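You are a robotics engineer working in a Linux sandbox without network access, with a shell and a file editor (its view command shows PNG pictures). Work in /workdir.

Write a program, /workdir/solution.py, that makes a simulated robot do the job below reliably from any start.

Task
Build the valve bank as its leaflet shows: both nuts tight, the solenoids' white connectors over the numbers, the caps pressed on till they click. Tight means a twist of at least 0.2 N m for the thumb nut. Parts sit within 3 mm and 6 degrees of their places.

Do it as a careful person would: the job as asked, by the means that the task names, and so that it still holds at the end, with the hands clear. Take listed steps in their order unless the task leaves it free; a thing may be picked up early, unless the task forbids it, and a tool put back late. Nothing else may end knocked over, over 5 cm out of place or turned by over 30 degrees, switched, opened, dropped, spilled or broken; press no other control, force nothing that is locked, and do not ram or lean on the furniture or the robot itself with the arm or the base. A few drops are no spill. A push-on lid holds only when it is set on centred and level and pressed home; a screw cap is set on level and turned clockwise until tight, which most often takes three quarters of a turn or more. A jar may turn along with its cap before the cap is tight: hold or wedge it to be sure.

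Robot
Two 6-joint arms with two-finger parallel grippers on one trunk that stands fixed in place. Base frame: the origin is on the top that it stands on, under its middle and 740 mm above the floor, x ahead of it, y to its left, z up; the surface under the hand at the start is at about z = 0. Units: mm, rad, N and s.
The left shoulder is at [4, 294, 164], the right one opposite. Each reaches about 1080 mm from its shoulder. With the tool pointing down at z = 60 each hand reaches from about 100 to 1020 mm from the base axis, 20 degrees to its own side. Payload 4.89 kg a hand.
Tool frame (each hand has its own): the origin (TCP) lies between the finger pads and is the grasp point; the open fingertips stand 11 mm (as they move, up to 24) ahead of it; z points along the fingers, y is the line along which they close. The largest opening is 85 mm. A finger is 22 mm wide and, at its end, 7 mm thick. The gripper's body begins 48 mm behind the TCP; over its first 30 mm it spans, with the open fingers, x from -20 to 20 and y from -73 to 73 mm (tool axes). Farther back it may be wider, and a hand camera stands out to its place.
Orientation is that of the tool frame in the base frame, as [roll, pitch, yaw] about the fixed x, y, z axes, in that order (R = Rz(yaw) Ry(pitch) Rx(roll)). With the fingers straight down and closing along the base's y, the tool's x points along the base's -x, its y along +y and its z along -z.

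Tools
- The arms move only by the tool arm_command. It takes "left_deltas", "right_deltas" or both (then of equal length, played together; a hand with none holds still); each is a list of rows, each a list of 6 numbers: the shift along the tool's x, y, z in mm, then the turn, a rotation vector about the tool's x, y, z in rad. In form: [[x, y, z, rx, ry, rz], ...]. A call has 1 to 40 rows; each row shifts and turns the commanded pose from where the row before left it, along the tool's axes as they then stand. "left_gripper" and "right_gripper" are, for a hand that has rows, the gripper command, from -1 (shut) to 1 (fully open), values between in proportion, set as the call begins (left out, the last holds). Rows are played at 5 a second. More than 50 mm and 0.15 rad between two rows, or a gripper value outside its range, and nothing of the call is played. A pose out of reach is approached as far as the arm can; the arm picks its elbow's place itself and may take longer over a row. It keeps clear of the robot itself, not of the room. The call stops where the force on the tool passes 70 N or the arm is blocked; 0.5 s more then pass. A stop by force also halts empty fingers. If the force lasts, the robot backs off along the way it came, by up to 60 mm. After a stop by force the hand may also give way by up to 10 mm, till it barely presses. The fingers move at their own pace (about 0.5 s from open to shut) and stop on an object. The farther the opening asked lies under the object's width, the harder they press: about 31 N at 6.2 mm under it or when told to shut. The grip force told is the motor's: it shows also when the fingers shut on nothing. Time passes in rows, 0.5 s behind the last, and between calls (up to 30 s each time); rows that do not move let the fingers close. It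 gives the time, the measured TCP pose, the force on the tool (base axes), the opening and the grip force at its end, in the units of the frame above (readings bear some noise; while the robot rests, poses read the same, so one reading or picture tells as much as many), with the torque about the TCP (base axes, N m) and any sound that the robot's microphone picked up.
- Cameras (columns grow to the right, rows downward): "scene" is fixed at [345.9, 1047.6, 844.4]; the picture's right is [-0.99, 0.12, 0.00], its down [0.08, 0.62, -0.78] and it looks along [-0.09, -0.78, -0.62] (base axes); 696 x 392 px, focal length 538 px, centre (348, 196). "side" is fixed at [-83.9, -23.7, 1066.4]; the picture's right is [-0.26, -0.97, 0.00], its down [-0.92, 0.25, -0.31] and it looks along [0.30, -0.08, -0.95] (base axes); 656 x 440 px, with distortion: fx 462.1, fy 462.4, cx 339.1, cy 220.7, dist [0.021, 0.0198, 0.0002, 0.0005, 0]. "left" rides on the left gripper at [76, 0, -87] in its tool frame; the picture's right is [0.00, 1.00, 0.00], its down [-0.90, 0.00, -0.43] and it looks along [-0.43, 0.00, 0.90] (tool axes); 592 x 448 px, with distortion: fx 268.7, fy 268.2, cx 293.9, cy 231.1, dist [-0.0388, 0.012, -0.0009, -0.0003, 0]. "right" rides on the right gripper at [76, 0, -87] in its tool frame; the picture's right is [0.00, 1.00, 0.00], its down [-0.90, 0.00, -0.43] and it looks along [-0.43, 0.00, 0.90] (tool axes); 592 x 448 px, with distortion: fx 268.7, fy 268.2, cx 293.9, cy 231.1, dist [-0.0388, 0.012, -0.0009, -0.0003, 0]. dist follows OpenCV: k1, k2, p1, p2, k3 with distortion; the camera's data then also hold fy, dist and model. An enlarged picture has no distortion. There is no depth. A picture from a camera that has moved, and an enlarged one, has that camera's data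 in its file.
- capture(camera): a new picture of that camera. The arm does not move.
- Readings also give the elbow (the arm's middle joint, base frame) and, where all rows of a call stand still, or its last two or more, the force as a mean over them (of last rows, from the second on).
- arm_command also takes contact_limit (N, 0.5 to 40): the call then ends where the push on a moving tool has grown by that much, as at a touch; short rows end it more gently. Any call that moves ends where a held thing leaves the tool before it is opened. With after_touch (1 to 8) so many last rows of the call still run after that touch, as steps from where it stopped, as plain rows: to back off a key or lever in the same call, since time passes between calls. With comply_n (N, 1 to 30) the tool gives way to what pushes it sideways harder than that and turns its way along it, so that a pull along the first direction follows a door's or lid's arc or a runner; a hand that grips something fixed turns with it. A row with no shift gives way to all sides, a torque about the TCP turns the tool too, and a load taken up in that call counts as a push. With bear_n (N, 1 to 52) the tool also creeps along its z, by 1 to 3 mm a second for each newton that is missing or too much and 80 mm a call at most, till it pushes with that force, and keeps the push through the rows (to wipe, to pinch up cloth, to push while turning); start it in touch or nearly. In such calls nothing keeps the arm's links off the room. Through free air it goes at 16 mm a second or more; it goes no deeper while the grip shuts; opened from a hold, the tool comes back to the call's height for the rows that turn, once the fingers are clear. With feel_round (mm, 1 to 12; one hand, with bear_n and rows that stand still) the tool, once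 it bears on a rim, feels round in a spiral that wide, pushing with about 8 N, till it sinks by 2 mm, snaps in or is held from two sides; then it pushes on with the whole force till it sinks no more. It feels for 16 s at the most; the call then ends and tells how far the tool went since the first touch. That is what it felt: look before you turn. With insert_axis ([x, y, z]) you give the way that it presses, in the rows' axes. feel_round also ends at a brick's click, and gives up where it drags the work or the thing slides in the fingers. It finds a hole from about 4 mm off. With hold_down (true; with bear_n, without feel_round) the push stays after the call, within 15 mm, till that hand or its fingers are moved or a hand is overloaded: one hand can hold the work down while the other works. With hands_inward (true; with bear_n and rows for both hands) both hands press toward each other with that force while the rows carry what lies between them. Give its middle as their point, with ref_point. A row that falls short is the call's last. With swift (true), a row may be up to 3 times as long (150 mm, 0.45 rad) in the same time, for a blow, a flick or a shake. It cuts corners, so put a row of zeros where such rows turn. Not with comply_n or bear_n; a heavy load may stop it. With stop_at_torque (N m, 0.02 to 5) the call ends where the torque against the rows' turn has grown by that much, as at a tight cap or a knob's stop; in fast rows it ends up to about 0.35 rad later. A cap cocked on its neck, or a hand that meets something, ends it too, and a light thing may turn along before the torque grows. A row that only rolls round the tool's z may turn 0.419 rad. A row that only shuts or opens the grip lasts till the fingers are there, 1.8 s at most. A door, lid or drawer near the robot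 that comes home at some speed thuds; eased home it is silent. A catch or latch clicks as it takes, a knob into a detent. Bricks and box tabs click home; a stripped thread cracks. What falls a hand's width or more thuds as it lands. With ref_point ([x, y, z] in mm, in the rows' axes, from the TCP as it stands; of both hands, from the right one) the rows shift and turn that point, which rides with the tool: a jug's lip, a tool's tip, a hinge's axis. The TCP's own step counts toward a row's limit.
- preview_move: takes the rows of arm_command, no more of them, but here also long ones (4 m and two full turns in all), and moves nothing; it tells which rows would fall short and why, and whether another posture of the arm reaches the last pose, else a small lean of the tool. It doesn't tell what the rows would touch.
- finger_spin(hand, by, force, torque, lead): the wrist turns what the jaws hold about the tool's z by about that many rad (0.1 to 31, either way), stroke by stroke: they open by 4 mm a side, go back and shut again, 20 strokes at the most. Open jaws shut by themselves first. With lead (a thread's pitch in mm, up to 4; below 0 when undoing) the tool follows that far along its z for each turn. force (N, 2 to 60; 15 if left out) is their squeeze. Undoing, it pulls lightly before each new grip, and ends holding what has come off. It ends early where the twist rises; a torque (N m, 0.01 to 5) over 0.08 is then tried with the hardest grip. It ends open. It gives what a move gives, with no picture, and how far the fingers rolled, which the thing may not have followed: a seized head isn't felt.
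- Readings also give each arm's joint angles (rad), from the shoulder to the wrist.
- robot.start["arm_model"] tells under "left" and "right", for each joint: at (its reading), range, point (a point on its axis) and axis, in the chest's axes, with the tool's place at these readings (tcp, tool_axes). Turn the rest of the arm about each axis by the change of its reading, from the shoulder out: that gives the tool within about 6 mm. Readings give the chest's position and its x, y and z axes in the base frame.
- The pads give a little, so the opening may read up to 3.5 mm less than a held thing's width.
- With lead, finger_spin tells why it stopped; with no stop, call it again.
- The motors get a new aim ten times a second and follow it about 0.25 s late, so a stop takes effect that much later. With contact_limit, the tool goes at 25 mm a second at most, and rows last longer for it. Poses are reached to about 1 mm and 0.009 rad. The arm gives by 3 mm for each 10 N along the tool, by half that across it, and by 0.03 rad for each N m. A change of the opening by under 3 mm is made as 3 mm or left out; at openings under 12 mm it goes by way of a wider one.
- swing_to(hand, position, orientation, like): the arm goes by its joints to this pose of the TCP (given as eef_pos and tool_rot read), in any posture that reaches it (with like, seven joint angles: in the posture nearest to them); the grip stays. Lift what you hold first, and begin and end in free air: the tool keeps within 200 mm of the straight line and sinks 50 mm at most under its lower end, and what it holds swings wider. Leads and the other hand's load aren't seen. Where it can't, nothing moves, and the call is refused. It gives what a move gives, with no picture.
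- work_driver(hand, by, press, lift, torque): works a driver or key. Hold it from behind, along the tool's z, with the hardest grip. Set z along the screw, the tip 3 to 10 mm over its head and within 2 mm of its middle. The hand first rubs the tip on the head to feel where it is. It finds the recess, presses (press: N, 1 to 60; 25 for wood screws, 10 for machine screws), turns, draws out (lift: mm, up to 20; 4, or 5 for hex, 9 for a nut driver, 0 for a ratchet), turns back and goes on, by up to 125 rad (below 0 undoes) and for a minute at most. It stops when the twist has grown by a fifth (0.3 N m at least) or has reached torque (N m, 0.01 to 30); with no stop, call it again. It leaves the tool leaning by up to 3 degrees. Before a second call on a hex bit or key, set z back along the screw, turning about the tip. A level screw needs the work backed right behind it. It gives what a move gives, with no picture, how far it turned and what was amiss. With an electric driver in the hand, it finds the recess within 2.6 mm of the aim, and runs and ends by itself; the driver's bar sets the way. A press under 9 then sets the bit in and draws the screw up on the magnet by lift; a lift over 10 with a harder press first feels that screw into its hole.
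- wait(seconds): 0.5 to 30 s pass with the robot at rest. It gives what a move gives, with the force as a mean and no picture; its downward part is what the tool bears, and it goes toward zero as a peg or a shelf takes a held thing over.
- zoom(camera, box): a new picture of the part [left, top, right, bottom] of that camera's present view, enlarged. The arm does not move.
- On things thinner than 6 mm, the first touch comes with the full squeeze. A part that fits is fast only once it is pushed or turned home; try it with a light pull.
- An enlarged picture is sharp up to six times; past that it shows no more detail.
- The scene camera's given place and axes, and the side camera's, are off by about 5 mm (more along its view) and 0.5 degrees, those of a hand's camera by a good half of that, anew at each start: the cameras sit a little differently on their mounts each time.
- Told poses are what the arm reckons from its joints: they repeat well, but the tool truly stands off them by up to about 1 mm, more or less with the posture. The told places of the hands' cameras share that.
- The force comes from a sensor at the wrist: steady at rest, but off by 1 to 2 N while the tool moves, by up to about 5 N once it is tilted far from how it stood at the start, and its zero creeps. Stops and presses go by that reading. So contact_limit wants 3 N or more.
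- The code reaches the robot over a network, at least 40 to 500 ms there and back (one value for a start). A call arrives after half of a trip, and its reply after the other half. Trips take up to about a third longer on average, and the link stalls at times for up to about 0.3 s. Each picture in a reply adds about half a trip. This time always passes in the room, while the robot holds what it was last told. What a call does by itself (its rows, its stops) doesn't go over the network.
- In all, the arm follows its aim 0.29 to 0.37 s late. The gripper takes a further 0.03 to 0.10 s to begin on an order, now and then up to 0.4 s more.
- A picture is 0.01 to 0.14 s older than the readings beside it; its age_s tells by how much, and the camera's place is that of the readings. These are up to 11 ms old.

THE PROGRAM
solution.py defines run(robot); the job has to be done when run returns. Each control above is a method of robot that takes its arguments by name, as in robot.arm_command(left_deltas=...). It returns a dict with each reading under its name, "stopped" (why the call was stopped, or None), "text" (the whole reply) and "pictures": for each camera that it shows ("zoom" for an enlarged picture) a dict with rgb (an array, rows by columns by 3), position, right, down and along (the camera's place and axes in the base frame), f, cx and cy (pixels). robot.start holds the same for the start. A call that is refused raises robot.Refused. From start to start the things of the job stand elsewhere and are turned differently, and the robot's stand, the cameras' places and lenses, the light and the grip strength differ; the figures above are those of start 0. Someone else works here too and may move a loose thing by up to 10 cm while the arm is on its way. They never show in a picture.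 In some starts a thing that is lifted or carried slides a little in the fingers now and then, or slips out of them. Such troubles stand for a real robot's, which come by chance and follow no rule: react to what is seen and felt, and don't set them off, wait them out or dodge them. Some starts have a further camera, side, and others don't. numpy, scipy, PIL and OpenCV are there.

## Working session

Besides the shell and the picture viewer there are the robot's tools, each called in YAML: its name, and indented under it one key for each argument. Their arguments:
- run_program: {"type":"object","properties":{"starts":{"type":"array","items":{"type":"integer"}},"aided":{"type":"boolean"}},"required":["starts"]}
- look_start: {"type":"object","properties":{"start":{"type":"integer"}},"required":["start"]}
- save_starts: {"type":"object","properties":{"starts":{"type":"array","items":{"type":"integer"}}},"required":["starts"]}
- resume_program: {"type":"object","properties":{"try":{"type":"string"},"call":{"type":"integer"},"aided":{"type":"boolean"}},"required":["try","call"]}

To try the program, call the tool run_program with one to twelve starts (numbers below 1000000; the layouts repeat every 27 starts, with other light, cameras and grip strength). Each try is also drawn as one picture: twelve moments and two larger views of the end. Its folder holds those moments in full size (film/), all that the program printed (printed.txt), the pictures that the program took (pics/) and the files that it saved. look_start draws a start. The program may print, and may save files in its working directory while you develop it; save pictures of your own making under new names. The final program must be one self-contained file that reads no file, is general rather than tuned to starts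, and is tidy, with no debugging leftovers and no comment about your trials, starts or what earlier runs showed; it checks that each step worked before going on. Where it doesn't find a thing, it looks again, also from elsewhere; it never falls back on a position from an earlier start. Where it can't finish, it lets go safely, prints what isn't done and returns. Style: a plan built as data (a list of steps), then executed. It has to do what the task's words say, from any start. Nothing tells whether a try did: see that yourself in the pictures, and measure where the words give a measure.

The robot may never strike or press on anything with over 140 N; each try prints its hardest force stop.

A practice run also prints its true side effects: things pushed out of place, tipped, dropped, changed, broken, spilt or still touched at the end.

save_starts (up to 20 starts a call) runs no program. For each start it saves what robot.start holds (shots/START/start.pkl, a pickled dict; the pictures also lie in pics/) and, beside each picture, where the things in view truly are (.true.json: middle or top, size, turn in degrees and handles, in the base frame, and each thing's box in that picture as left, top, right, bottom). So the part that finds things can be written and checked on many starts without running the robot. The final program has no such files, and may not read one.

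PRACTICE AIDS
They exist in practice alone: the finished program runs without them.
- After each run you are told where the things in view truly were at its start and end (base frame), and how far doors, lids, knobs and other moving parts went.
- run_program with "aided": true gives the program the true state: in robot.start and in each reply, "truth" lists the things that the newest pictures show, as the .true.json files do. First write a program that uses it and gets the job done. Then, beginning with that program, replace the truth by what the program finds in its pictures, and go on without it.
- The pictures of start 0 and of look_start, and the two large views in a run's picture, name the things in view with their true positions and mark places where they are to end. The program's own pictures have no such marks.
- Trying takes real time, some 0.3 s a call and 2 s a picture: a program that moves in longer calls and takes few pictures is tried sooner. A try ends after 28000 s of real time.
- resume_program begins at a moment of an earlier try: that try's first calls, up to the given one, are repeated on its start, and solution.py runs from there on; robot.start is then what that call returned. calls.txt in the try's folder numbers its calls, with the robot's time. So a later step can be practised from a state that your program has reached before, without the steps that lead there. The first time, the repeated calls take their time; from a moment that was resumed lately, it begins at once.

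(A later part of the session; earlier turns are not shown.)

```bash
cd /workdir; cat src/i_bench.py src/j_grips.py
```

```text
# ---------------------------------------------------------------- the bench

START_HEIGHT, SURVEY_HEIGHT, CRUISE_HEIGHT = 340.0, 430.0, 100.0
REAR, LEFT_END = -330.0, 700.0
MAST = [(MAST_FOOT, np.eye(4)), rod_between(MAST_POLE[0][0], MAST_POLE[1][0], 25)]


class Bench:
    """What is known of the bench. Of the two arms `arm` works, while `idle` stands parked."""

    def __init__(self, arm, idle):
        self.arm, self.idle = arm, idle
        self.top = np.array([[-45.0, -520.0], [400.0, LEFT_END]])
        self.bounds = np.array([[REAR, -515.0], [700.0, LEFT_END]])
        self.manifold = self.leaflet = self.hold = None
        self.floor = START_HEIGHT - 40
        self.furniture, self.loose, self.fitted = [], [], []
        self.open_seats, self.failures = [], []

    def things(self, but=None):
        """All that stands on the bench, as shapes with their poses."""
        fixed = [] if self.manifold is None else [(MANIFOLD, self.manifold), (FITTINGS, self.manifold)]
        return (self.furniture + [thing for thing in fixed if thing[0] is not but]
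                + [part.thing for part in self.fitted + self.loose if part is not but])

    def screens(self, but=None):
        return MAST + arm_screens(self.idle.side, self.idle.joints) + self.things(but)

    def room(self, arm, opening, but=None, **options):
        other = self.idle.joints if arm is self.arm else PARKED
        return Room(arm.side, other, self.things(but), self.bounds, opening, **options)

    def travel(self, goal, opening=None):
        """Takes the working hand to a pose, high over the loose things."""
        load = self.hold and apply(self.hold.held, self.hold.kind.shape.skin)
        width = max(self.arm.opening, opening or 0)
        room = self.room(self.arm, width, load=load, floor=self.floor, finger_margin=10, body_margin=15)
        self.arm.travel(goal, room, opening)

    @contextmanager
    def trying(self, tool):
        """Remembers a pose of the hand if work there goes wrong, so that others are preferred."""
        try:
            yield
        except Trouble:
            self.failures.append((self.arm, tool))
            raise

    def swap(self):
        """Parks the working arm, so that the other one can work."""
        self.travel(forward(self.arm.side, PARKED)[0][0])
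        self.arm, self.idle = self.idle, self.arm

    def look(self, points=None, but=None):
        view = self.arm.look(points)
        view.screens += self.screens(but)
        return view

    def reaches(self, pose):
        """Takes the open hand to a pose, if it can get there."""
        try:
            if np.isfinite(self.room(self.arm, FULL_OPENING).crowding([pose])[0]):
                self.travel(pose, FULL_OPENING)
                return True
        except NoRoute:
            pass
        return False

    def views_from(self, poses, but=None):
        """Yields a picture from each of the poses that the hand can get to."""
        return (self.look(but=but) for pose in poses if self.reaches(pose))

    def raise_hands(self):
        for arm in (self.arm, self.idle):
            if arm.pose[2, 3] < START_HEIGHT:
                arm.glide(shift(z=START_HEIGHT - arm.pose[2, 3]) @ arm.aim)
        self.arm, self.idle = self.idle, self.arm
        self.swap()

    def find_fixtures(self):
        """Finds the manifold, the leaflet, the cartons and the wall."""
        poses = [hand_pose((x, y, SURVEY_HEIGHT), yaw) for x, yaw in ((215, 0), (290, -0.4), (150, 0.3))
                 for y in (230, -20, -270)]
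        charts = []
        for view in self.views_from(poses):
            charts.append(Chart(view, self.top))
            if len(charts) >= 3:
                found = find_manifold(charts), find_leaflet(charts), find_cartons(charts)
                if all(each is not None for each in found):
                    break
        else:
            raise Trouble('the manifold, the leaflet or the cartons are nowhere to be seen')
        self.manifold, self.leaflet, front = found
        cartons = Shape([box(CARTON_DEPTH, 2400, 0, CARTON_HEIGHT, 'any', x=CARTON_DEPTH / 2)])
        self.furniture = [(LEAFLET_STAND, self.leaflet), (cartons, shift(x=front - 3))]
        self.top[1, 0], self.bounds[1, 0], self.floor = front, front + CARTON_DEPTH, CRUISE_HEIGHT
        views = [chart.view for chart in charts]
        close = self.calibrate(views)
        for view in views + close:
            view.pose = view.told @ self.arm.mount
            view.screens = [thing for thing in view.screens if thing[0] is not FITTINGS]
        self.manifold = right_way_round([Chart(view, self.top) for view in close], self.manifold)
        wall = find_wall([Chart(view, self.top) for view in views], (200, front - 20))
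        if wall is not None:
            self.top[0, 1] = self.bounds[0, 1] = wall

    def calibrate(self, earlier=()):
        """Finds how the camera sits on the hand from views of the manifold; returns the new ones."""
        x, y = self.manifold[:2, 3]
        poses = [hand_pose((x + 20, y, z), yaw * self.arm.side)
                 for yaw, z in ((0, 330), (-1.9, 215), (-0.6, 185), (0.7, 215))]
        views = list(self.views_from(poses, but=MANIFOLD))

        def manifold(values):
            return self.manifold @ twist([values[0], values[1], 0, 0, 0, values[2]])

        fit = fit_edges([*earlier, *views], MANIFOLD,
                        lambda values, view: inverse(view.told @ twist(values[3:])) @ manifold(values),
                        [10, 10, 0.1, 3, 3, 3, 0.01, 0.01, 0.01], [8, 6, 4, 3, 2, 1.5, 1, 0.7, 0.7])
        if len(views) < 3 or fit.support < 0.6:
            raise Trouble(f'the {self.arm.name} camera does not show the manifold well')
        self.manifold, self.arm.mount = manifold(fit.values), twist(fit.values[3:])
        return views

    def read_leaflet(self):
        """The solenoids in the order of the stations, as the leaflet's view from above has them."""
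        panel = apply(self.leaflet @ ABOVE_PANEL, [[x, y, 0] for x in (-190, 190) for y in (-90, 90)])
        x, y, _ = panel.mean(0)
        poses = [hand_pose((x - back, y + aside, z), -aside / 300, 0.15)
                 for back, z in ((150, 300), (110, 380)) for aside in (60, 160, -60)]
        for view in self.views_from(poses):
            white = Chart(view, self.top).white
            view.screens = self.arm.own_screens(self.arm.pose, FULL_OPENING)
            sheet, _ = refine([view], LEAFLET, self.leaflet, (8, 8, 0, 0, 0, 0.03), (10, 6, 4, 2))
            order = solenoid_order(self.arm.look(panel), sheet, white)
            if order:
                return order
        raise Trouble('the leaflet cannot be read')

    def levels_under(self, chart, cell, kind):
        """The heights of the surfaces on which a thing that shows in a cell may stand."""
        def foot(level):
            return chart.point(cell, level + 12) - 12 * UP

        levels = {0.0, REST_HEIGHT} if kind is BAR else {0.0}
        for shape, pose in self.things() if kind.spins != 2 else []:
            for solid in shape.solids:
                if isinstance(solid, Box) and solid.colour in ('black', 'steel', 'tan', 'blue'):
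                    level = pose[2, 3] + solid.high[2]
                    if stands(pose) and solid_gap(solid, apply(inverse(pose), foot(level))) < 6:
                        levels.add(level)
        levels |= {seat[2] for each, seat in self.open_seats if each is kind and norm(foot(seat[2]) - seat) < 25}
        return sorted(levels)

    def examine(self, chart, cell, colour):
        """Enlarges what shows at a cell of a chart; the part that it is, or None."""
        kinds = [kind for kind in KINDS if kind.colour in kindred(colour)]
        reach = max(kind.shape.radius for kind in kinds) + 25
        point = chart.point(cell, 12)
        close = Chart(self.look(ring(reach, 12, *point[:2], 8)[0]), self.top, chart.white)
        cells = close.blobs(kindred(colour), 5, 80)
        if not cells:
            return None
        cell = min(cells, key=lambda cell: norm(cell - close.cells(point)))
        return identify(close, cell, [(kind, level) for kind in kinds
                                      for level in self.levels_under(close, cell, kind)])

    def observe(self):
        """Brings the list of loose things up to date with what the camera sees; returns the chart."""
        known, self.loose = self.loose, []
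        chart = Chart(self.look(), self.top)
        self.loose = [part for part in known if chart.shows(*part.thing) > -0.5]
        chart.erase([part.thing for part in self.loose])
        for colours in dict.fromkeys(kindred(kind.colour) for kind in KINDS):
            for cell in chart.blobs(colours, 6, 120)[:10]:
                point = chart.point(cell, 12)[:2]
                if ((self.top[0] - 60 < point).all() and (point < self.top[1]).all() and chart.has(colours, cell)
                        and any(self.lacks(kind) for kind in KINDS if kind.colour in colours)):
                    part = self.examine(chart, cell, colours[0])
                    if part:
                        chart.erase([each.thing for each in self.note(part)])
        return chart

    def sight(self, part):
        """Looks afresh at a listed part from near by; returns what is there now, or None."""
        chart = self.observe()
        if part not in self.loose:
            return None
        self.loose.remove(part)
        found = self.examine(chart, chart.cells(part.middle), part.kind.colour)
        if found is None:
            pose, fit = part.refit(self.look(part.frame), 2)
            found = Part(part.kind, pose, part.merit) if fit.support > 0.7 and fit.count > 30 else None
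        return found and self.note(found)[0]

    def seen_on_seat(self, part):
        """How a part stands on its seat, looked for from several sides; None if it doesn't show."""
        sides = [hand_pose((*part.middle[:2], 200), yaw * self.arm.side) for yaw in (0, -1.4, -0.7)]
        turned = [Part(part.kind, part.pose @ turn(z=2 * PI * k / ROUND)) for k in range(ROUND // part.kind.spins)]
        for _ in itertools.chain([self.arm.pose], filter(self.reaches, sides)):
            view = self.look(part.frame)
            fits = [each.refit(view, 0.7, 3) for each in turned]
            pose, fit = max(fits, key=lambda each: each[1].count * (each[1].support - 0.5))
            debug('confirm', part, pose, fit, view)
            if fit.support > 0.6 and fit.count > 20:
                return Part(part.kind, pose)
        return None

    def note(self, part):
        """Lists a part, in place of what was taken to be there; returns what it has listed."""
        parts = [part]
        if part.kind is BAR and abs(part.pose[2, 3] - REST_HEIGHT) < 1:
            parts.append(Part(BAR_REST, shift(z=-REST_HEIGHT) @ part.pose))
        for new in parts:
            self.loose = [old for old in self.loose if old.kind.colour not in kindred(new.kind.colour)
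                          or norm(old.middle[:2] - new.middle[:2]) > 15] + [new]
        return parts

    def lacks(self, kind):
        return sum(part.kind is kind for part in self.loose + self.fitted) < kind.count

    def spots(self, spacing):
        """A grid of points just over the bench."""
        xs, ys = (np.arange(low + 15, high, spacing) for low, high in self.top.T)
        return np.array([[x, y, 10] for x in xs for y in ys if abs(y - self.manifold[1, 3]) < 600])

    def search(self, kinds):
        """Looks the bench over, with one hand and then the other, till all these parts are listed."""
        spots = self.spots(30)
        unseen = 1 / (1 + (norm(spots[:, :2] - self.arm.pose[:2, 3]) / 250) ** 2)
        for is_second in (False, True):
            if is_second:
                self.swap()
            lookouts = self.lookouts(spots)
            for _ in range(min(7, len(lookouts))):
                pose, seen = lookouts.pop(np.argmax([unseen @ seen for _, seen in lookouts]))
                unseen[seen] *= 0.02
                if self.reaches(pose):
                    self.observe()
                if not any(map(self.lacks, kinds)):
                    return

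    def lookouts(self, spots):
        """Poses high over the bench, each with the spots that show well from it."""
        poses = [hand_pose((x, self.manifold[1, 3] + y, SURVEY_HEIGHT), yaw) for x in (130, 230, 330)
                 for y in range(-420, 421, 140) for yaw in (0, PI / 2, PI, -PI / 2)]
        costs = self.room(self.arm, FULL_OPENING, body_margin=25).crowding(poses)
        lookouts = []
        screens = [thing for thing in self.screens() if thing[0] is not MANIFOLD and thing[0].radius > 60]
        for pose in itertools.compress(poses, costs < 0.3):
            view = self.arm.view_from(pose)
            view.screens += screens
            steep = norm(spots[:, :2] - view.eye[:2]) < 0.8 * view.eye[2]
            lookouts.append((pose, steep & view.inside(view.project(spots), 25) & ~view.screened(spots)))
        return lookouts

    def free_spots(self, near):
        """A few places, not far from a point, where a part can stand with room all round."""
        spots = self.spots(25)
        posts = [(Shape([Rod(190, 0, 20, 'any')]), shift(*arm_foot(side))) for side in SIDES.values()]
        gaps = [shape_gap(spots, *thing) for thing in self.things() + posts + MAST]
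        gaps += [spots[:, 0] - 60, 500 - np.abs(spots[:, 1] - self.manifold[1, 3])]
        gaps = np.min(gaps, axis=0)
        merits = np.where(gaps > 35, np.minimum(gaps, 80) - 0.03 * norm(spots - near), -np.inf)
        chosen = []
        while len(chosen) < 6 and np.isfinite(merits.max()):
            chosen.append(spots[merits.argmax()] * [1, 1, 0])
            merits[norm(spots - chosen[-1]) < 110] = -np.inf
        return chosen


# ---------------------------------------------------------------- choosing how to take a part

PINCH_DEPTH, PAD_WIDTH, FINGER_THICKNESS, TIP_CLEARANCE = 5.5, 22.0, 7.0, 1.7
FINGER_ROOM, HOVER_HEIGHT = 10.0, 110.0
LEANS = np.arange(-17, 19) * PI / 18
# How far off the pads' middle a part is taken, and by how much the fingers open round it.
ROOMY = [(0, FINGER_ROOM)]
SNUG = list(itertools.product((0, 7, -7), (FINGER_ROOM, 5)))
EASY, FAIR = 10, 18
# A grip's pose is the tool's in the part's frame. A move takes a part from its `place` to its
# seat or, if it has a `goal`, to that pose in the open, from where a later move takes it on.
Grip = namedtuple('Grip', 'pose width opening cost')
Move = namedtuple('Move', 'cost arm part place grip goal')
cost = attrgetter('cost')


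def lean_of(tool):
    """How far the fingers lean from straight down; infinite if that is too far to work so."""
    lean = np.arccos(np.clip(-tool[2, 2], -1, 1))
    return lean if abs(tool[2, 1]) < 0.45 and lean < 1.1 else np.inf


def flips(pose):
    """How many quarter turns a part is from upright."""
    return round(np.arccos(np.clip(pose[2, 2], -1, 1)) / (PI / 2))


def hover(tool):
    """The pose from which the hand comes down along its fingers."""
    return tool @ shift(z=HOVER_HEIGHT / tool[2, 2])


def grips(kind, attitudes, leans, ways):
    """Yields the grips that keep the fingertips off the bench with the part in these attitudes."""
    for pinch, side, lean in itertools.product(kind.pinches, (0, PI), leans):
        tip, half = tip_ahead(pinch.width), pinch.width / 2 + FINGER_THICKNESS
        tips = [[x * PAD_WIDTH / 2, y * half, tip] for x in (-1, 1) for y in (-1, 1)]
        centred = pinch.frame @ hand_pose((0, 0, 0), side, lean) @ shift(z=PINCH_DEPTH - tip)
        leaning = sum(lean_of(attitude @ centred) ** 2 for attitude in attitudes)
        is_new = side == 0 or lean != 0 or kind.spins == 1
        for aside, room in ways if np.isfinite(leaning) and is_new else []:
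            pose = deepest = centred @ shift(x=aside)
            for up in [attitude[2, :3] for attitude in attitudes]:
                lack = (kind.shape.corners @ up).min() + TIP_CLEARANCE - (apply(pose, tips) @ up).min()
                pose = shift(*up * max(lack, 0)) @ pose
            off = (inverse(deepest) @ pose)[:3, 3]
            if -off[2] < 8.5 and abs(aside + off[0]) < 8:
                awkward = 3 * leaning - 0.5 * off[2] + 0.5 * abs(aside) + 0.6 * (FINGER_ROOM - room)
                yield Grip(pose, pinch.width, min(pinch.width + room, FULL_OPENING), pinch.cost + awkward)


def grip_costs(bench, arm, kind, grip, places, part=None, slack=0.0):
    """How crowded it is to hold a part at each of some places, and to carry it to or from there."""
    tools = np.array([place @ grip.pose for place in places]).reshape(-1, 4, 4)
    costs = bench.room(arm, grip.opening, floor=-1, slack=slack).crowding(tools)
    ways = [pose for tool in tools[costs < np.inf]
            for pose in (tool @ shift(z=-35), tool @ shift(z=-70), hover(tool))]
    laden = bench.room(arm, grip.opening, but=part, load=apply(inverse(grip.pose), kind.shape.skin), slack=slack)
    costs[costs < np.inf] += laden.crowding(ways).reshape(-1, 3).mean(1)
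    for failed in [tool for each, tool in bench.failures if each is arm]:
        is_near = (norm(tools[:, :3, 3] - failed[:3, 3]) < 25) & (tools[:, :3, 2] @ failed[:3, 2] > 0.97)
        costs += is_near * (3 + 6 * (tools[:, :3, 0] @ failed[:3, 0] > 0.8))
    return costs


def pick_up(bench, arm, part, grip):
    """The best of the ways round in which a grip can take a part, as a move."""
    places = part.kind.alike(part.pose)
    costs = grip.cost + grip_costs(bench, arm, part.kind, grip, places, part)
    costs += [0.25 * norm(untwist(inverse(arm.pose) @ place @ grip.pose)[3:]) for place in places]
    return Move(costs.min(), arm, part, places[costs.argmin()], grip, None)


def onto_seat(bench, arm, kind, grip, seat, slack=0.0):
    """The best of the ways round in which a part in a grip can be seated: its cost and its pose.

    A nut needs room for whole turns, and begins where the wrist has a long turn ahead.
    """
    places = kind.alike(seat)
    costs = grip_costs(bench, arm, kind, grip, places, slack=slack)
    joints = [solve_joints(arm.side, place @ grip.pose) for place in places]
    rolls = np.array([np.nan if each is None else arm.side * each[5] for each in joints])
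    if kind is NUT:
        is_free = np.isfinite(costs).sum() >= len(costs) - 2 and np.isfinite(costs[np.abs(rolls) < 2.95]).all()
        costs += 2 * np.nan_to_num(np.abs(rolls - 2.5)) if is_free else np.inf
    else:
        costs += 0.1 * np.nan_to_num(np.abs(rolls))
    return costs.min(), places[costs.argmin()]


def open_places(bench, kind, attitude, near):
    """The poses in which a part can rest that way up on free spots, those on the best spot first."""
    things = bench.things() + MAST
    places = [shift(*spot) @ turn(z=k * PI / 4) @ kind.resting(attitude)
              for spot in bench.free_spots(near) for k in range(8)]
    return [place for place in places
            if min(shape_gap(apply(place, kind.shape.skin), *thing).min() for thing in things) > 12]


def direct_moves(bench, parts, seat, arm):
    """Yields the moves that take one of some standing parts straight to a seat."""
    kind = parts[0].kind
    for grip in grips(kind, [UPRIGHT], [0.0], ROOMY):
        takes = [pick_up(bench, arm, part, grip) for part in parts if stands(part.pose)]
        if any(np.isfinite(move.cost) for move in takes):
            seating, _ = onto_seat(bench, arm, kind, grip, seat)
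            yield from (move._replace(cost=move.cost + seating) for move in takes)


def relay_moves(bench, part, attitude, ways, arm):
    """Yields a few good moves that set a part down in the open, in an attitude."""
    takes = []
    for grip in sorted(grips(part.kind, [part.pose, attitude], LEANS, ways), key=cost):
        if sum(move.cost < grip.cost for move in takes) < 3:
            takes.append(pick_up(bench, arm, part, grip))
    takes = sorted((move for move in takes if np.isfinite(move.cost)), key=cost)[:3]
    goals = open_places(bench, part.kind, attitude, part.middle) if takes else []
    for move in takes:
        costs = move.cost + grip_costs(bench, arm, part.kind, move.grip, goals) + 0.02 * np.arange(len(goals))
        yield from (move._replace(cost=costs[k], goal=goals[k]) for k in np.argsort(costs)[:10])


def relay_rounds(bench, parts, most_flips, ways):
    """The kinds of relay that there are for some parts, those that leave one upright first."""
    options = [(part, attitude) for part in parts for attitude in part.kind.attitudes
               if flips(attitude) <= most_flips]
    return [partial(relay_moves, bench, part, attitude, ways)
            for part, attitude in sorted(options, key=lambda option: flips(option[1]))]


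def sound_move(bench, rounds, seat, limit):
    """From the first round that has one, a move under the cost limit that leads on to the seat."""
    for moves_of in rounds:
        moves = list(moves_of(bench.arm))
        if not any(move.cost < EASY for move in moves):
            moves += [move._replace(cost=move.cost + 3) for move in moves_of(bench.idle)]
        for move in sorted(moves, key=cost)[:15]:
            if move.cost < limit and (move.goal is None or seat is None or leads_on(bench, move, seat, limit)):
                return move
    return None


def leads_on(bench, move, seat, limit):
    """Whether, after a relay, each further move can get the part nearer upright or onto its seat."""
    after, part = copy.copy(bench), Part(move.part.kind, move.part.kind.plain(move.goal))
    after.loose = [part if each is move.part else each for each in bench.loose]
    rounds = [partial(direct_moves, after, [part], seat), *relay_rounds(after, [part], flips(part.pose) - 1, ROOMY)]
    return sound_move(after, rounds, seat, limit) is not None


def choose_move(bench, kind, seat):
    """The next move toward seating a part of a kind; a neighbour's, if that is in the way."""
    parts = sorted((part for part in bench.loose if part.kind is kind), key=attrgetter('merit'))[::-1]
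    if not parts:
        raise Impasse(f'no {kind.name} is to be seen')
    parts = parts[:kind.count - sum(part.kind is kind for part in bench.fitted)]
    points = np.vstack([seat[:3, 3], *(part.corners for part in parts)])
    distances = {other: norm(points - other.middle).min() for other in bench.loose
                 if other.kind.pinches and other not in parts}
    neighbours = [other for other in sorted(distances, key=distances.get) if distances[other] < 90]
    rounds = [partial(direct_moves, bench, parts, seat), *relay_rounds(bench, parts, 2, SNUG)]
    move = (sound_move(bench, rounds, seat, FAIR) or sound_move(bench, rounds, seat, np.inf)
            or sound_move(bench, relay_rounds(bench, neighbours, 2, SNUG), None, np.inf))
    if not move:
        raise Impasse(f'neither hand can get at a {kind.name}')
    return move
```

```bash
cd /workdir; cat src/k_handling.py src/l_job.py
```

```text
# ---------------------------------------------------------------- taking and setting down

NEAR_HEIGHT, TOUCH_FORCE, SLACK = 45.0, 5.0, 2.5


class Hold:
    """A part in the fingers. `held` is its pose in the tool's frame."""

    def __init__(self, arm, move, place):
        self.arm, self.move, self.kind = arm, move, move.part.kind
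        centring = shift(y=-(inverse(arm.pose) @ place @ move.grip.pose)[1, 3])
        self.held = centring @ inverse(arm.pose) @ place
        self.frame = apply(inverse(arm.pose), self.part.frame)
        view = self.look()
        place, fit = self.part.refit(view, 2)
        self.held = inverse(arm.pose) @ place
        self.scale = view.scale(self.part.middle)
        _, pixels, normals = outline(view, self.kind.shape, inverse(view.pose) @ place)
        gaps, strengths = nearest_edges(view, pixels, normals, self.scale)
        crosswise = (np.abs(normals[:, 1]) > 0.7) & (strengths > EDGE_CONTRAST) & (np.abs(gaps) < self.scale)
        self.marks = (pixels + gaps[:, None] * normals)[crosswise], normals[crosswise]
        debug('gripped', self, fit, view)

    @property
    def part(self):
        return Part(self.kind, self.arm.pose @ self.held)

    @property
    def grip(self):
        """The grip as it has turned out."""
        return self.move.grip._replace(pose=inverse(self.held))

    def look(self):
        return self.arm.look(apply(self.arm.pose, self.frame))

    def has_slid(self):
        """Whether the part's edges have left the places where they showed when it was gripped."""
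        view = self.look()
        gaps, strengths = nearest_edges(view, *self.marks, 1.5 * self.scale)
        still = (np.abs(gaps) < 0.5 * self.scale) & (strengths > EDGE_CONTRAST / 2)
        debug('gauge', view, still, gaps / self.scale)
        return still.sum() < 0.5 * len(still)


def grips_part(arm, grip):
    return grip.width - 4 < arm.opening < grip.width + 2.5


def come_over(bench, tool, opening=None):
    """Takes the hand to where it can come straight down to a pose."""
    bench.travel(hover(tool), opening)
    if not bench.arm.accepts([tool @ shift(z=-back) for back in (70, 35, 0)]):
        raise NoRoute(f'the {bench.arm.name} hand cannot come down there')


def approach(bench, kind, seat):
    """Brings the open hand over the part to be moved next; returns the move, as seen from there."""
    for _ in range(5):
        if bench.lacks(kind):
            bench.search([kind])
        if not any(part.kind is kind for part in bench.loose):
            bench.loose += filter(None, [bench.seen_on_seat(Part(kind, seat))])
        move = choose_move(bench, kind, seat)
        if move.arm is not bench.arm:
            bench.swap()
        with bench.trying(move.place @ move.grip.pose):
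            come_over(bench, move.place @ move.grip.pose, move.grip.opening)
        part = bench.sight(move.part)
        if part and part.kind is move.part.kind:
            place = min(part.kind.alike(part.pose), key=partial(apart, move.place))
            costs = grip_costs(bench, bench.arm, part.kind, move.grip, [place], part, SLACK)
            if apart(place, move.place) < 15 and np.isfinite(costs[0]):
                return move._replace(part=part, place=place)
        debug('replan', part and part.middle, move.part.middle)
    raise Trouble(f'no {kind.name} is found where it was seen')


def take(bench, move):
    """Comes down over a part, with a last look on the way, and grips it."""
    arm, grip, part = bench.arm, move.grip, Part(move.part.kind, move.place)
    if arm.probe(part.pose @ grip.pose @ shift(z=-NEAR_HEIGHT), 8):
        raise Trouble(f'something is in the way over the {part.kind.name}')
    view = bench.look(part.frame, but=move.part)
    place, fit = part.refit(view, 3, 6)
    if abs(fit.values[2]) < 2.5:
        place, fit = part.refit(view, 2)
    debug('near', move, place, fit, view)
    bench.loose.remove(move.part)
    if fit.support < 0.55:
        raise Trouble(f'the {part.kind.name} is no longer where it was seen')
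    near = place @ grip.pose @ shift(z=-NEAR_HEIGHT)
    arm.glide(near, 50)
    arm.settle(near, within=0.6)
    touched = arm.probe(arm.aim @ shift(z=NEAR_HEIGHT), TOUCH_FORCE)
    if (inverse(near) @ arm.pose)[2, 3] < NEAR_HEIGHT - 8:
        raise Trouble(f'the fingers came down on something at the {part.kind.name}')
    if touched:
        arm.withdraw(1.5)
    arm.grip(0)
    if not grips_part(arm, grip):
        raise Trouble(f'the fingers missed the {part.kind.name}')
    bench.hold = Hold(arm, move, place)


def lift(bench):
    """Draws the hand back along its fingers, till it is high over the bench."""
    arm = bench.arm
    tips = apply(arm.pose, [0, 0, tip_ahead(arm.opening)])
    lowest = min(tips[2], bench.hold.part.corners[:, 2].min()) if bench.hold else tips[2]
    clear = STEM_TOP + 40 if norm(tips[:2] - bench.manifold[:2, 3]) < 140 else HOVER_HEIGHT
    if lowest < clear - 5:
        arm.withdraw((clear - lowest) / -arm.pose[2, 2])


def let_go(bench):
    bench.arm.grip(bench.hold.grip.opening)
    bench.hold = None


def set_down(bench):
    """Stands the held part in the open: where its move was to end, or else on a free spot."""
    arm, hold = bench.arm, bench.hold
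    goals = [] if hold.move.goal is None else [hold.move.goal]
    places = goals + open_places(bench, hold.kind, (goals or [UPRIGHT])[0], hold.move.part.middle)
    costs = grip_costs(bench, arm, hold.kind, hold.grip, places, slack=SLACK) + 0.02 * np.arange(len(places))
    costs[len(goals):] += 4
    if not np.isfinite(costs).any():
        raise Impasse(f'there is no room to set the {hold.kind.name} down')
    place = places[costs.argmin()]
    tool = place @ hold.grip.pose
    with bench.trying(tool):
        come_over(bench, tool)
        if not arm.probe(shift(z=10) @ tool, 6):
            arm.probe(shift(z=-8) @ tool, 4, speed=15)
        if arm.pose[2, 3] - tool[2, 3] > 12:
            bench.furniture.append((Shape([Rod(25, 0, 20, 'grey')]), shift(*place[:2, 3])))
            raise Trouble(f'something is in the way where the {hold.kind.name} was to stand')
    let_go(bench)
    bench.note(Part(hold.kind, hold.kind.plain(place)))
    lift(bench)


def recover(bench):
    """Gets the hand clear after a mishap, and sets down what it still holds."""
    arm = bench.arm
    if bench.hold and not grips_part(arm, bench.hold.grip):
        bench.hold = None
    if not bench.hold and arm.reading('grip_force') > 5:
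        arm.grip(arm.opening + FINGER_ROOM)
    lift(bench)
    if bench.hold:
        set_down(bench)


# ---------------------------------------------------------------- the actions of a step

# `seat` is the part's place in the manifold's frame. Coming down, it meets the bank at the
# height `entry`, and once the step's `actions` are through it stands at the height `rest`.
Step = namedtuple('Step', 'title actions kind seat entry rest')
DEPTH_TOLERANCE, CAP_HEIGHT = 3.5, 16.0
PITCH, ROLL_ROW, ROLL_END, TIGHT = 1.0, 0.41, 2.9, 0.2
SLOW_ROLL = [0, 0, 0, 0, 0, 0.06]


def fetch(bench, step):
    """Gets a part into the fingers in a grip that suits its seat, by way of free spots if need be."""
    seat = bench.manifold @ step.seat
    bench.open_seats = [(step.kind, np.r_[seat[:2, 3], z]) for z in (seat[2, 3], step.rest)]
    for _ in range(8):
        move = approach(bench, step.kind, seat)
        with bench.trying(move.place @ move.grip.pose):
            take(bench, move)
        lift(bench)
        if move.goal is None:
            return
        set_down(bench)
    raise Trouble(f'no {step.kind.name} can be got into a good grip')


def offer(bench, step):
    """Brings the held part right over its seat."""
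    arm, hold = bench.arm, bench.hold
    seat = bench.manifold @ step.seat
    crowding, place = onto_seat(bench, arm, step.kind, hold.grip, seat, SLACK)
    with bench.trying(place @ hold.grip.pose):
        if not np.isfinite(crowding):
            raise Trouble(f'there is no room at the seat of the {step.kind.name}')
        over = shift(z=step.entry + 10 - seat[2, 3]) @ place @ hold.grip.pose
        bench.travel(shift(z=STEM_TOP + 30 - step.entry) @ over)
        if arm.probe(over, 8):
            raise Trouble(f'something is in the way over the seat of the {step.kind.name}')
    if hold.has_slid():
        raise Trouble(f'the {step.kind.name} has slid in the fingers')
    view = bench.look(but=MANIFOLD)
    view.screens.append(hold.part.thing)
    manifold, fit = refine([view], MANIFOLD, bench.manifold, (2, 2, 0, 0, 0, 0.01), FINE_REACHES)
    debug('manifold', manifold, fit, view)
    if fit.support < 0.5:
        raise Trouble('the manifold does not show where it should be')
    over, bench.manifold = manifold @ inverse(bench.manifold) @ over, manifold
    arm.glide(over, 50)
    arm.settle(over)


def lower(bench, step):
    """Lowers the held part onto its seat; where it catches, it is eased or felt in."""
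    arm, hold = bench.arm, bench.hold

    def left(tool):
        debug('left', (tool @ hold.held)[2, 3] - step.rest)
        return (tool @ hold.held)[2, 3] - step.rest

    arm.heard.clear()
    arm.probe(shift(z=-left(arm.pose) - DEPTH_TOLERANCE) @ arm.aim, TOUCH_FORCE)
    for options in ({'comply_n': 3}, {'feel_round': 4}, {'comply_n': 3}):
        if left(arm.bear(6 if step.kind in (NUT, CAP) else 10, **options)) < DEPTH_TOLERANCE:
            return
    raise Trouble(f'the {step.kind.name} does not go onto its seat')


def release(bench, step):
    let_go(bench)


def start_thread(bench, step):
    """Turns the held nut onto its thread under a light push, and tries it with a pull."""
    arm = bench.arm
    axis = shift(*bench.hold.held[:2, 3])
    row = untwist(axis @ twist([0, 0, PITCH * ROW_TURN / (2 * PI), 0, 0, ROW_TURN]) @ inverse(axis))
    count = np.clip(int((ROLL_END + arm.side * arm.joints[5]) / ROW_TURN), 1, ROWS_A_CALL)
    arm.play([row] * count, bear_n=5, stop_at_torque=TIGHT)
    arm.aim = arm.pose
    debug('started')
    if not arm.probe(shift(z=6) @ arm.aim, 9, speed=8):
        raise Trouble('the thumb nut has not caught its thread')
    debug('pulled')


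def roll_rows(arm, way):
    """Rows that roll the hand as far as it goes, following the thread: clockwise for a way of 1."""
    count = int((ROLL_END + way * arm.side * arm.joints[5]) / ROLL_ROW)
    return [way * ROLL_ROW * np.array([0, 0, PITCH / (2 * PI), 0, 0, 1])] * max(count, 0)


def grip_anew(arm, grip):
    """Rolls the open hand back round a nut, and shuts it."""
    arm.grip(grip.opening)
    rows = roll_rows(arm, -1)
    if rows and arm.play(rows):
        raise Trouble('the hand met something as it rolled back')
    arm.grip(0)
    if not grips_part(arm, grip):
        raise Trouble('the thumb nut is not between the fingers')


def wrench(arm):
    """Whether a gripped nut resists a tight twist; if so, it is turned on well past that."""
    slack = arm.torque
    stopped = arm.play([SLOW_ROLL] * 20, stop_at_torque=1.1 * TIGHT)
    debug('check', stopped)
    if not (stopped and 'torque grew' in stopped):
        return False
    for _ in range(6):
        arm.play([SLOW_ROLL] * 6)
        debug('wrench', None)
        if arm.torque - slack > 1.6 * TIGHT:
            break
    return True


def screw_tight(bench, step):
    """Runs a started nut down its thread stroke by stroke, and wrenches it tight."""
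    arm, grip = bench.arm, next(grips(NUT, [UPRIGHT], [0.0], ROOMY))
    tool = hand_pose((bench.manifold @ step.seat @ grip.pose)[:3, 3] + PITCH * UP, heading(arm.aim) + PI)
    arm.glide(shift(z=arm.aim[2, 3] - tool[2, 3]) @ tool, 50, grip.opening)
    if arm.probe(tool, TOUCH_FORCE):
        raise Trouble('the fingers came down on something at the thumb nut')
    arm.settle(tool, turn_within=1)
    for _ in range(14):
        grip_anew(arm, grip)
        stopped = arm.play(roll_rows(arm, 1), stop_at_torque=TIGHT)
        debug('stroke', stopped)
        if stopped:
            grip_anew(arm, grip)
            if wrench(arm):
                arm.grip(grip.opening)
                return
    raise Trouble('the thumb nut does not get tight')


def press_on(bench, step):
    """Presses the cap on its stem with the shut fingertips, till it clicks."""
    arm = bench.arm
    top = (bench.manifold @ step.seat @ shift(z=CAP_HEIGHT + 1))[:3, 3]
    arm.withdraw(22)
    arm.grip(0)
    arm.glide(hand_pose(top + (tip_ahead(0) + 6) * UP, heading(arm.aim) + PI), 50)
    arm.probe(shift(z=-12) @ arm.aim, 4, speed=10)
    for force in (26, 34, 44):
        pose = arm.bear(force)
        debug('press', force, pose[2, 3] - tip_ahead(0))
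        if any('snap' in sound or 'click' in sound for sound in arm.heard):
            arm.withdraw(10)
            arm.grip(40)
            return
    raise Trouble('the cap does not click')


def confirm(bench, step):
    """Looks whether a part sits where the step was to leave it, and lists it as fitted."""
    lift(bench)
    part = Part(step.kind, shift(z=step.rest - step.seat[2, 3]) @ bench.manifold @ step.seat)
    seen = bench.seen_on_seat(part)
    if seen is None:
        raise Trouble(f'the {step.kind.name} does not show on its seat')
    off = untwist(inverse(part.pose) @ seen.pose)
    if norm(off[:3]) > 4 or abs(off[5]) > 0.06:
        bench.note(seen)
        raise Trouble(f'the {step.kind.name} does not sit right')
    bench.fitted.append(part)


# ---------------------------------------------------------------- the job

SEAT = (fetch, offer, lower, release, confirm)
THREAD = (fetch, offer, lower, start_thread, release)
TIGHTEN = (screw_tight, confirm)
CLICK = (fetch, offer, lower, release, press_on, confirm)
PATIENCE = 24


def make_plan(solenoids):
    """The leaflet's steps, with the solenoids in the order of the stations."""
    stations = list(enumerate(STATIONS, 1))
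    plan = [Step(f'cartridge into bore {n}', SEAT, CARTRIDGE, shift(x, 0, 22), DECK, 22) for n, x in stations]
    plan += [Step('clamp bar over the stems', SEAT, BAR, shift(z=BAR_TOP - 8), STEM_TOP, BAR_TOP - 8)]
    for n, x in enumerate(STUDS, 1):
        plan += [Step(f'thumb nut onto stud {n}', THREAD, NUT, shift(x, 0, BAR_TOP), 66, 65.3),
                 Step(f'thumb nut {n} tight', TIGHTEN, NUT, shift(x, 0, BAR_TOP), 66, BAR_TOP)]
    plan += [Step(f'{kind.name} onto station {n}', SEAT, kind, shift(x, 0, BAR_TOP), STEM_TOP, BAR_TOP)
             for kind, (n, x) in zip(solenoids, stations)]
    plan += [Step(f'cap onto station {n}', CLICK, CAP, shift(x, 0, 91), STEM_TOP, 91.7) for n, x in stations]
    return plan


def survey(arms):
    """Gets to know the bench, if need be anew with the other hand; returns it and the plan."""
    for attempt in range(4):
        bench = Bench(*(arms[::-1] if attempt % 2 else arms))
        try:
            bench.raise_hands()
            bench.find_fixtures()
            bench.swap()
            bench.calibrate()
            plan = make_plan(bench.read_leaflet())
            bench.search(PARTS)
            return bench, plan
        except Exception as trouble:
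            print(f'Survey: {trouble}')
    return None, None


def carry_out(bench, step):
    """Does one step, beginning it anew after each mishap; returns whether it is done."""
    patience = PATIENCE
    while patience > 0:
        try:
            if patience < PATIENCE:
                recover(bench)
            for action in step.actions:
                action(bench, step)
            return True
        except Exception as trouble:
            print(f'{step.title}: {trouble}')
            patience -= 5 if isinstance(trouble, Impasse) else 1
    return False


def stand_clear(bench):
    """Sets down what is still held, and parks the working arm beside the other."""
    for _ in range(4):
        try:
            recover(bench)
            bench.swap()
            return
        except Exception as trouble:
            print(f'Standing clear: {trouble}')


def run(robot):
    bench, plan = survey([Arm(robot, name) for name in SIDES])
    if bench is None:
        print('Not done: the whole valve bank, as the bench could not be made out.')
        return
    while plan and carry_out(bench, plan[0]):
        debug('done', plan[0])
        plan.pop(0)
    stand_clear(bench)
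    print(f'Not done: {", ".join(step.title for step in plan)}.' if plan else 'The valve bank is built.')
```

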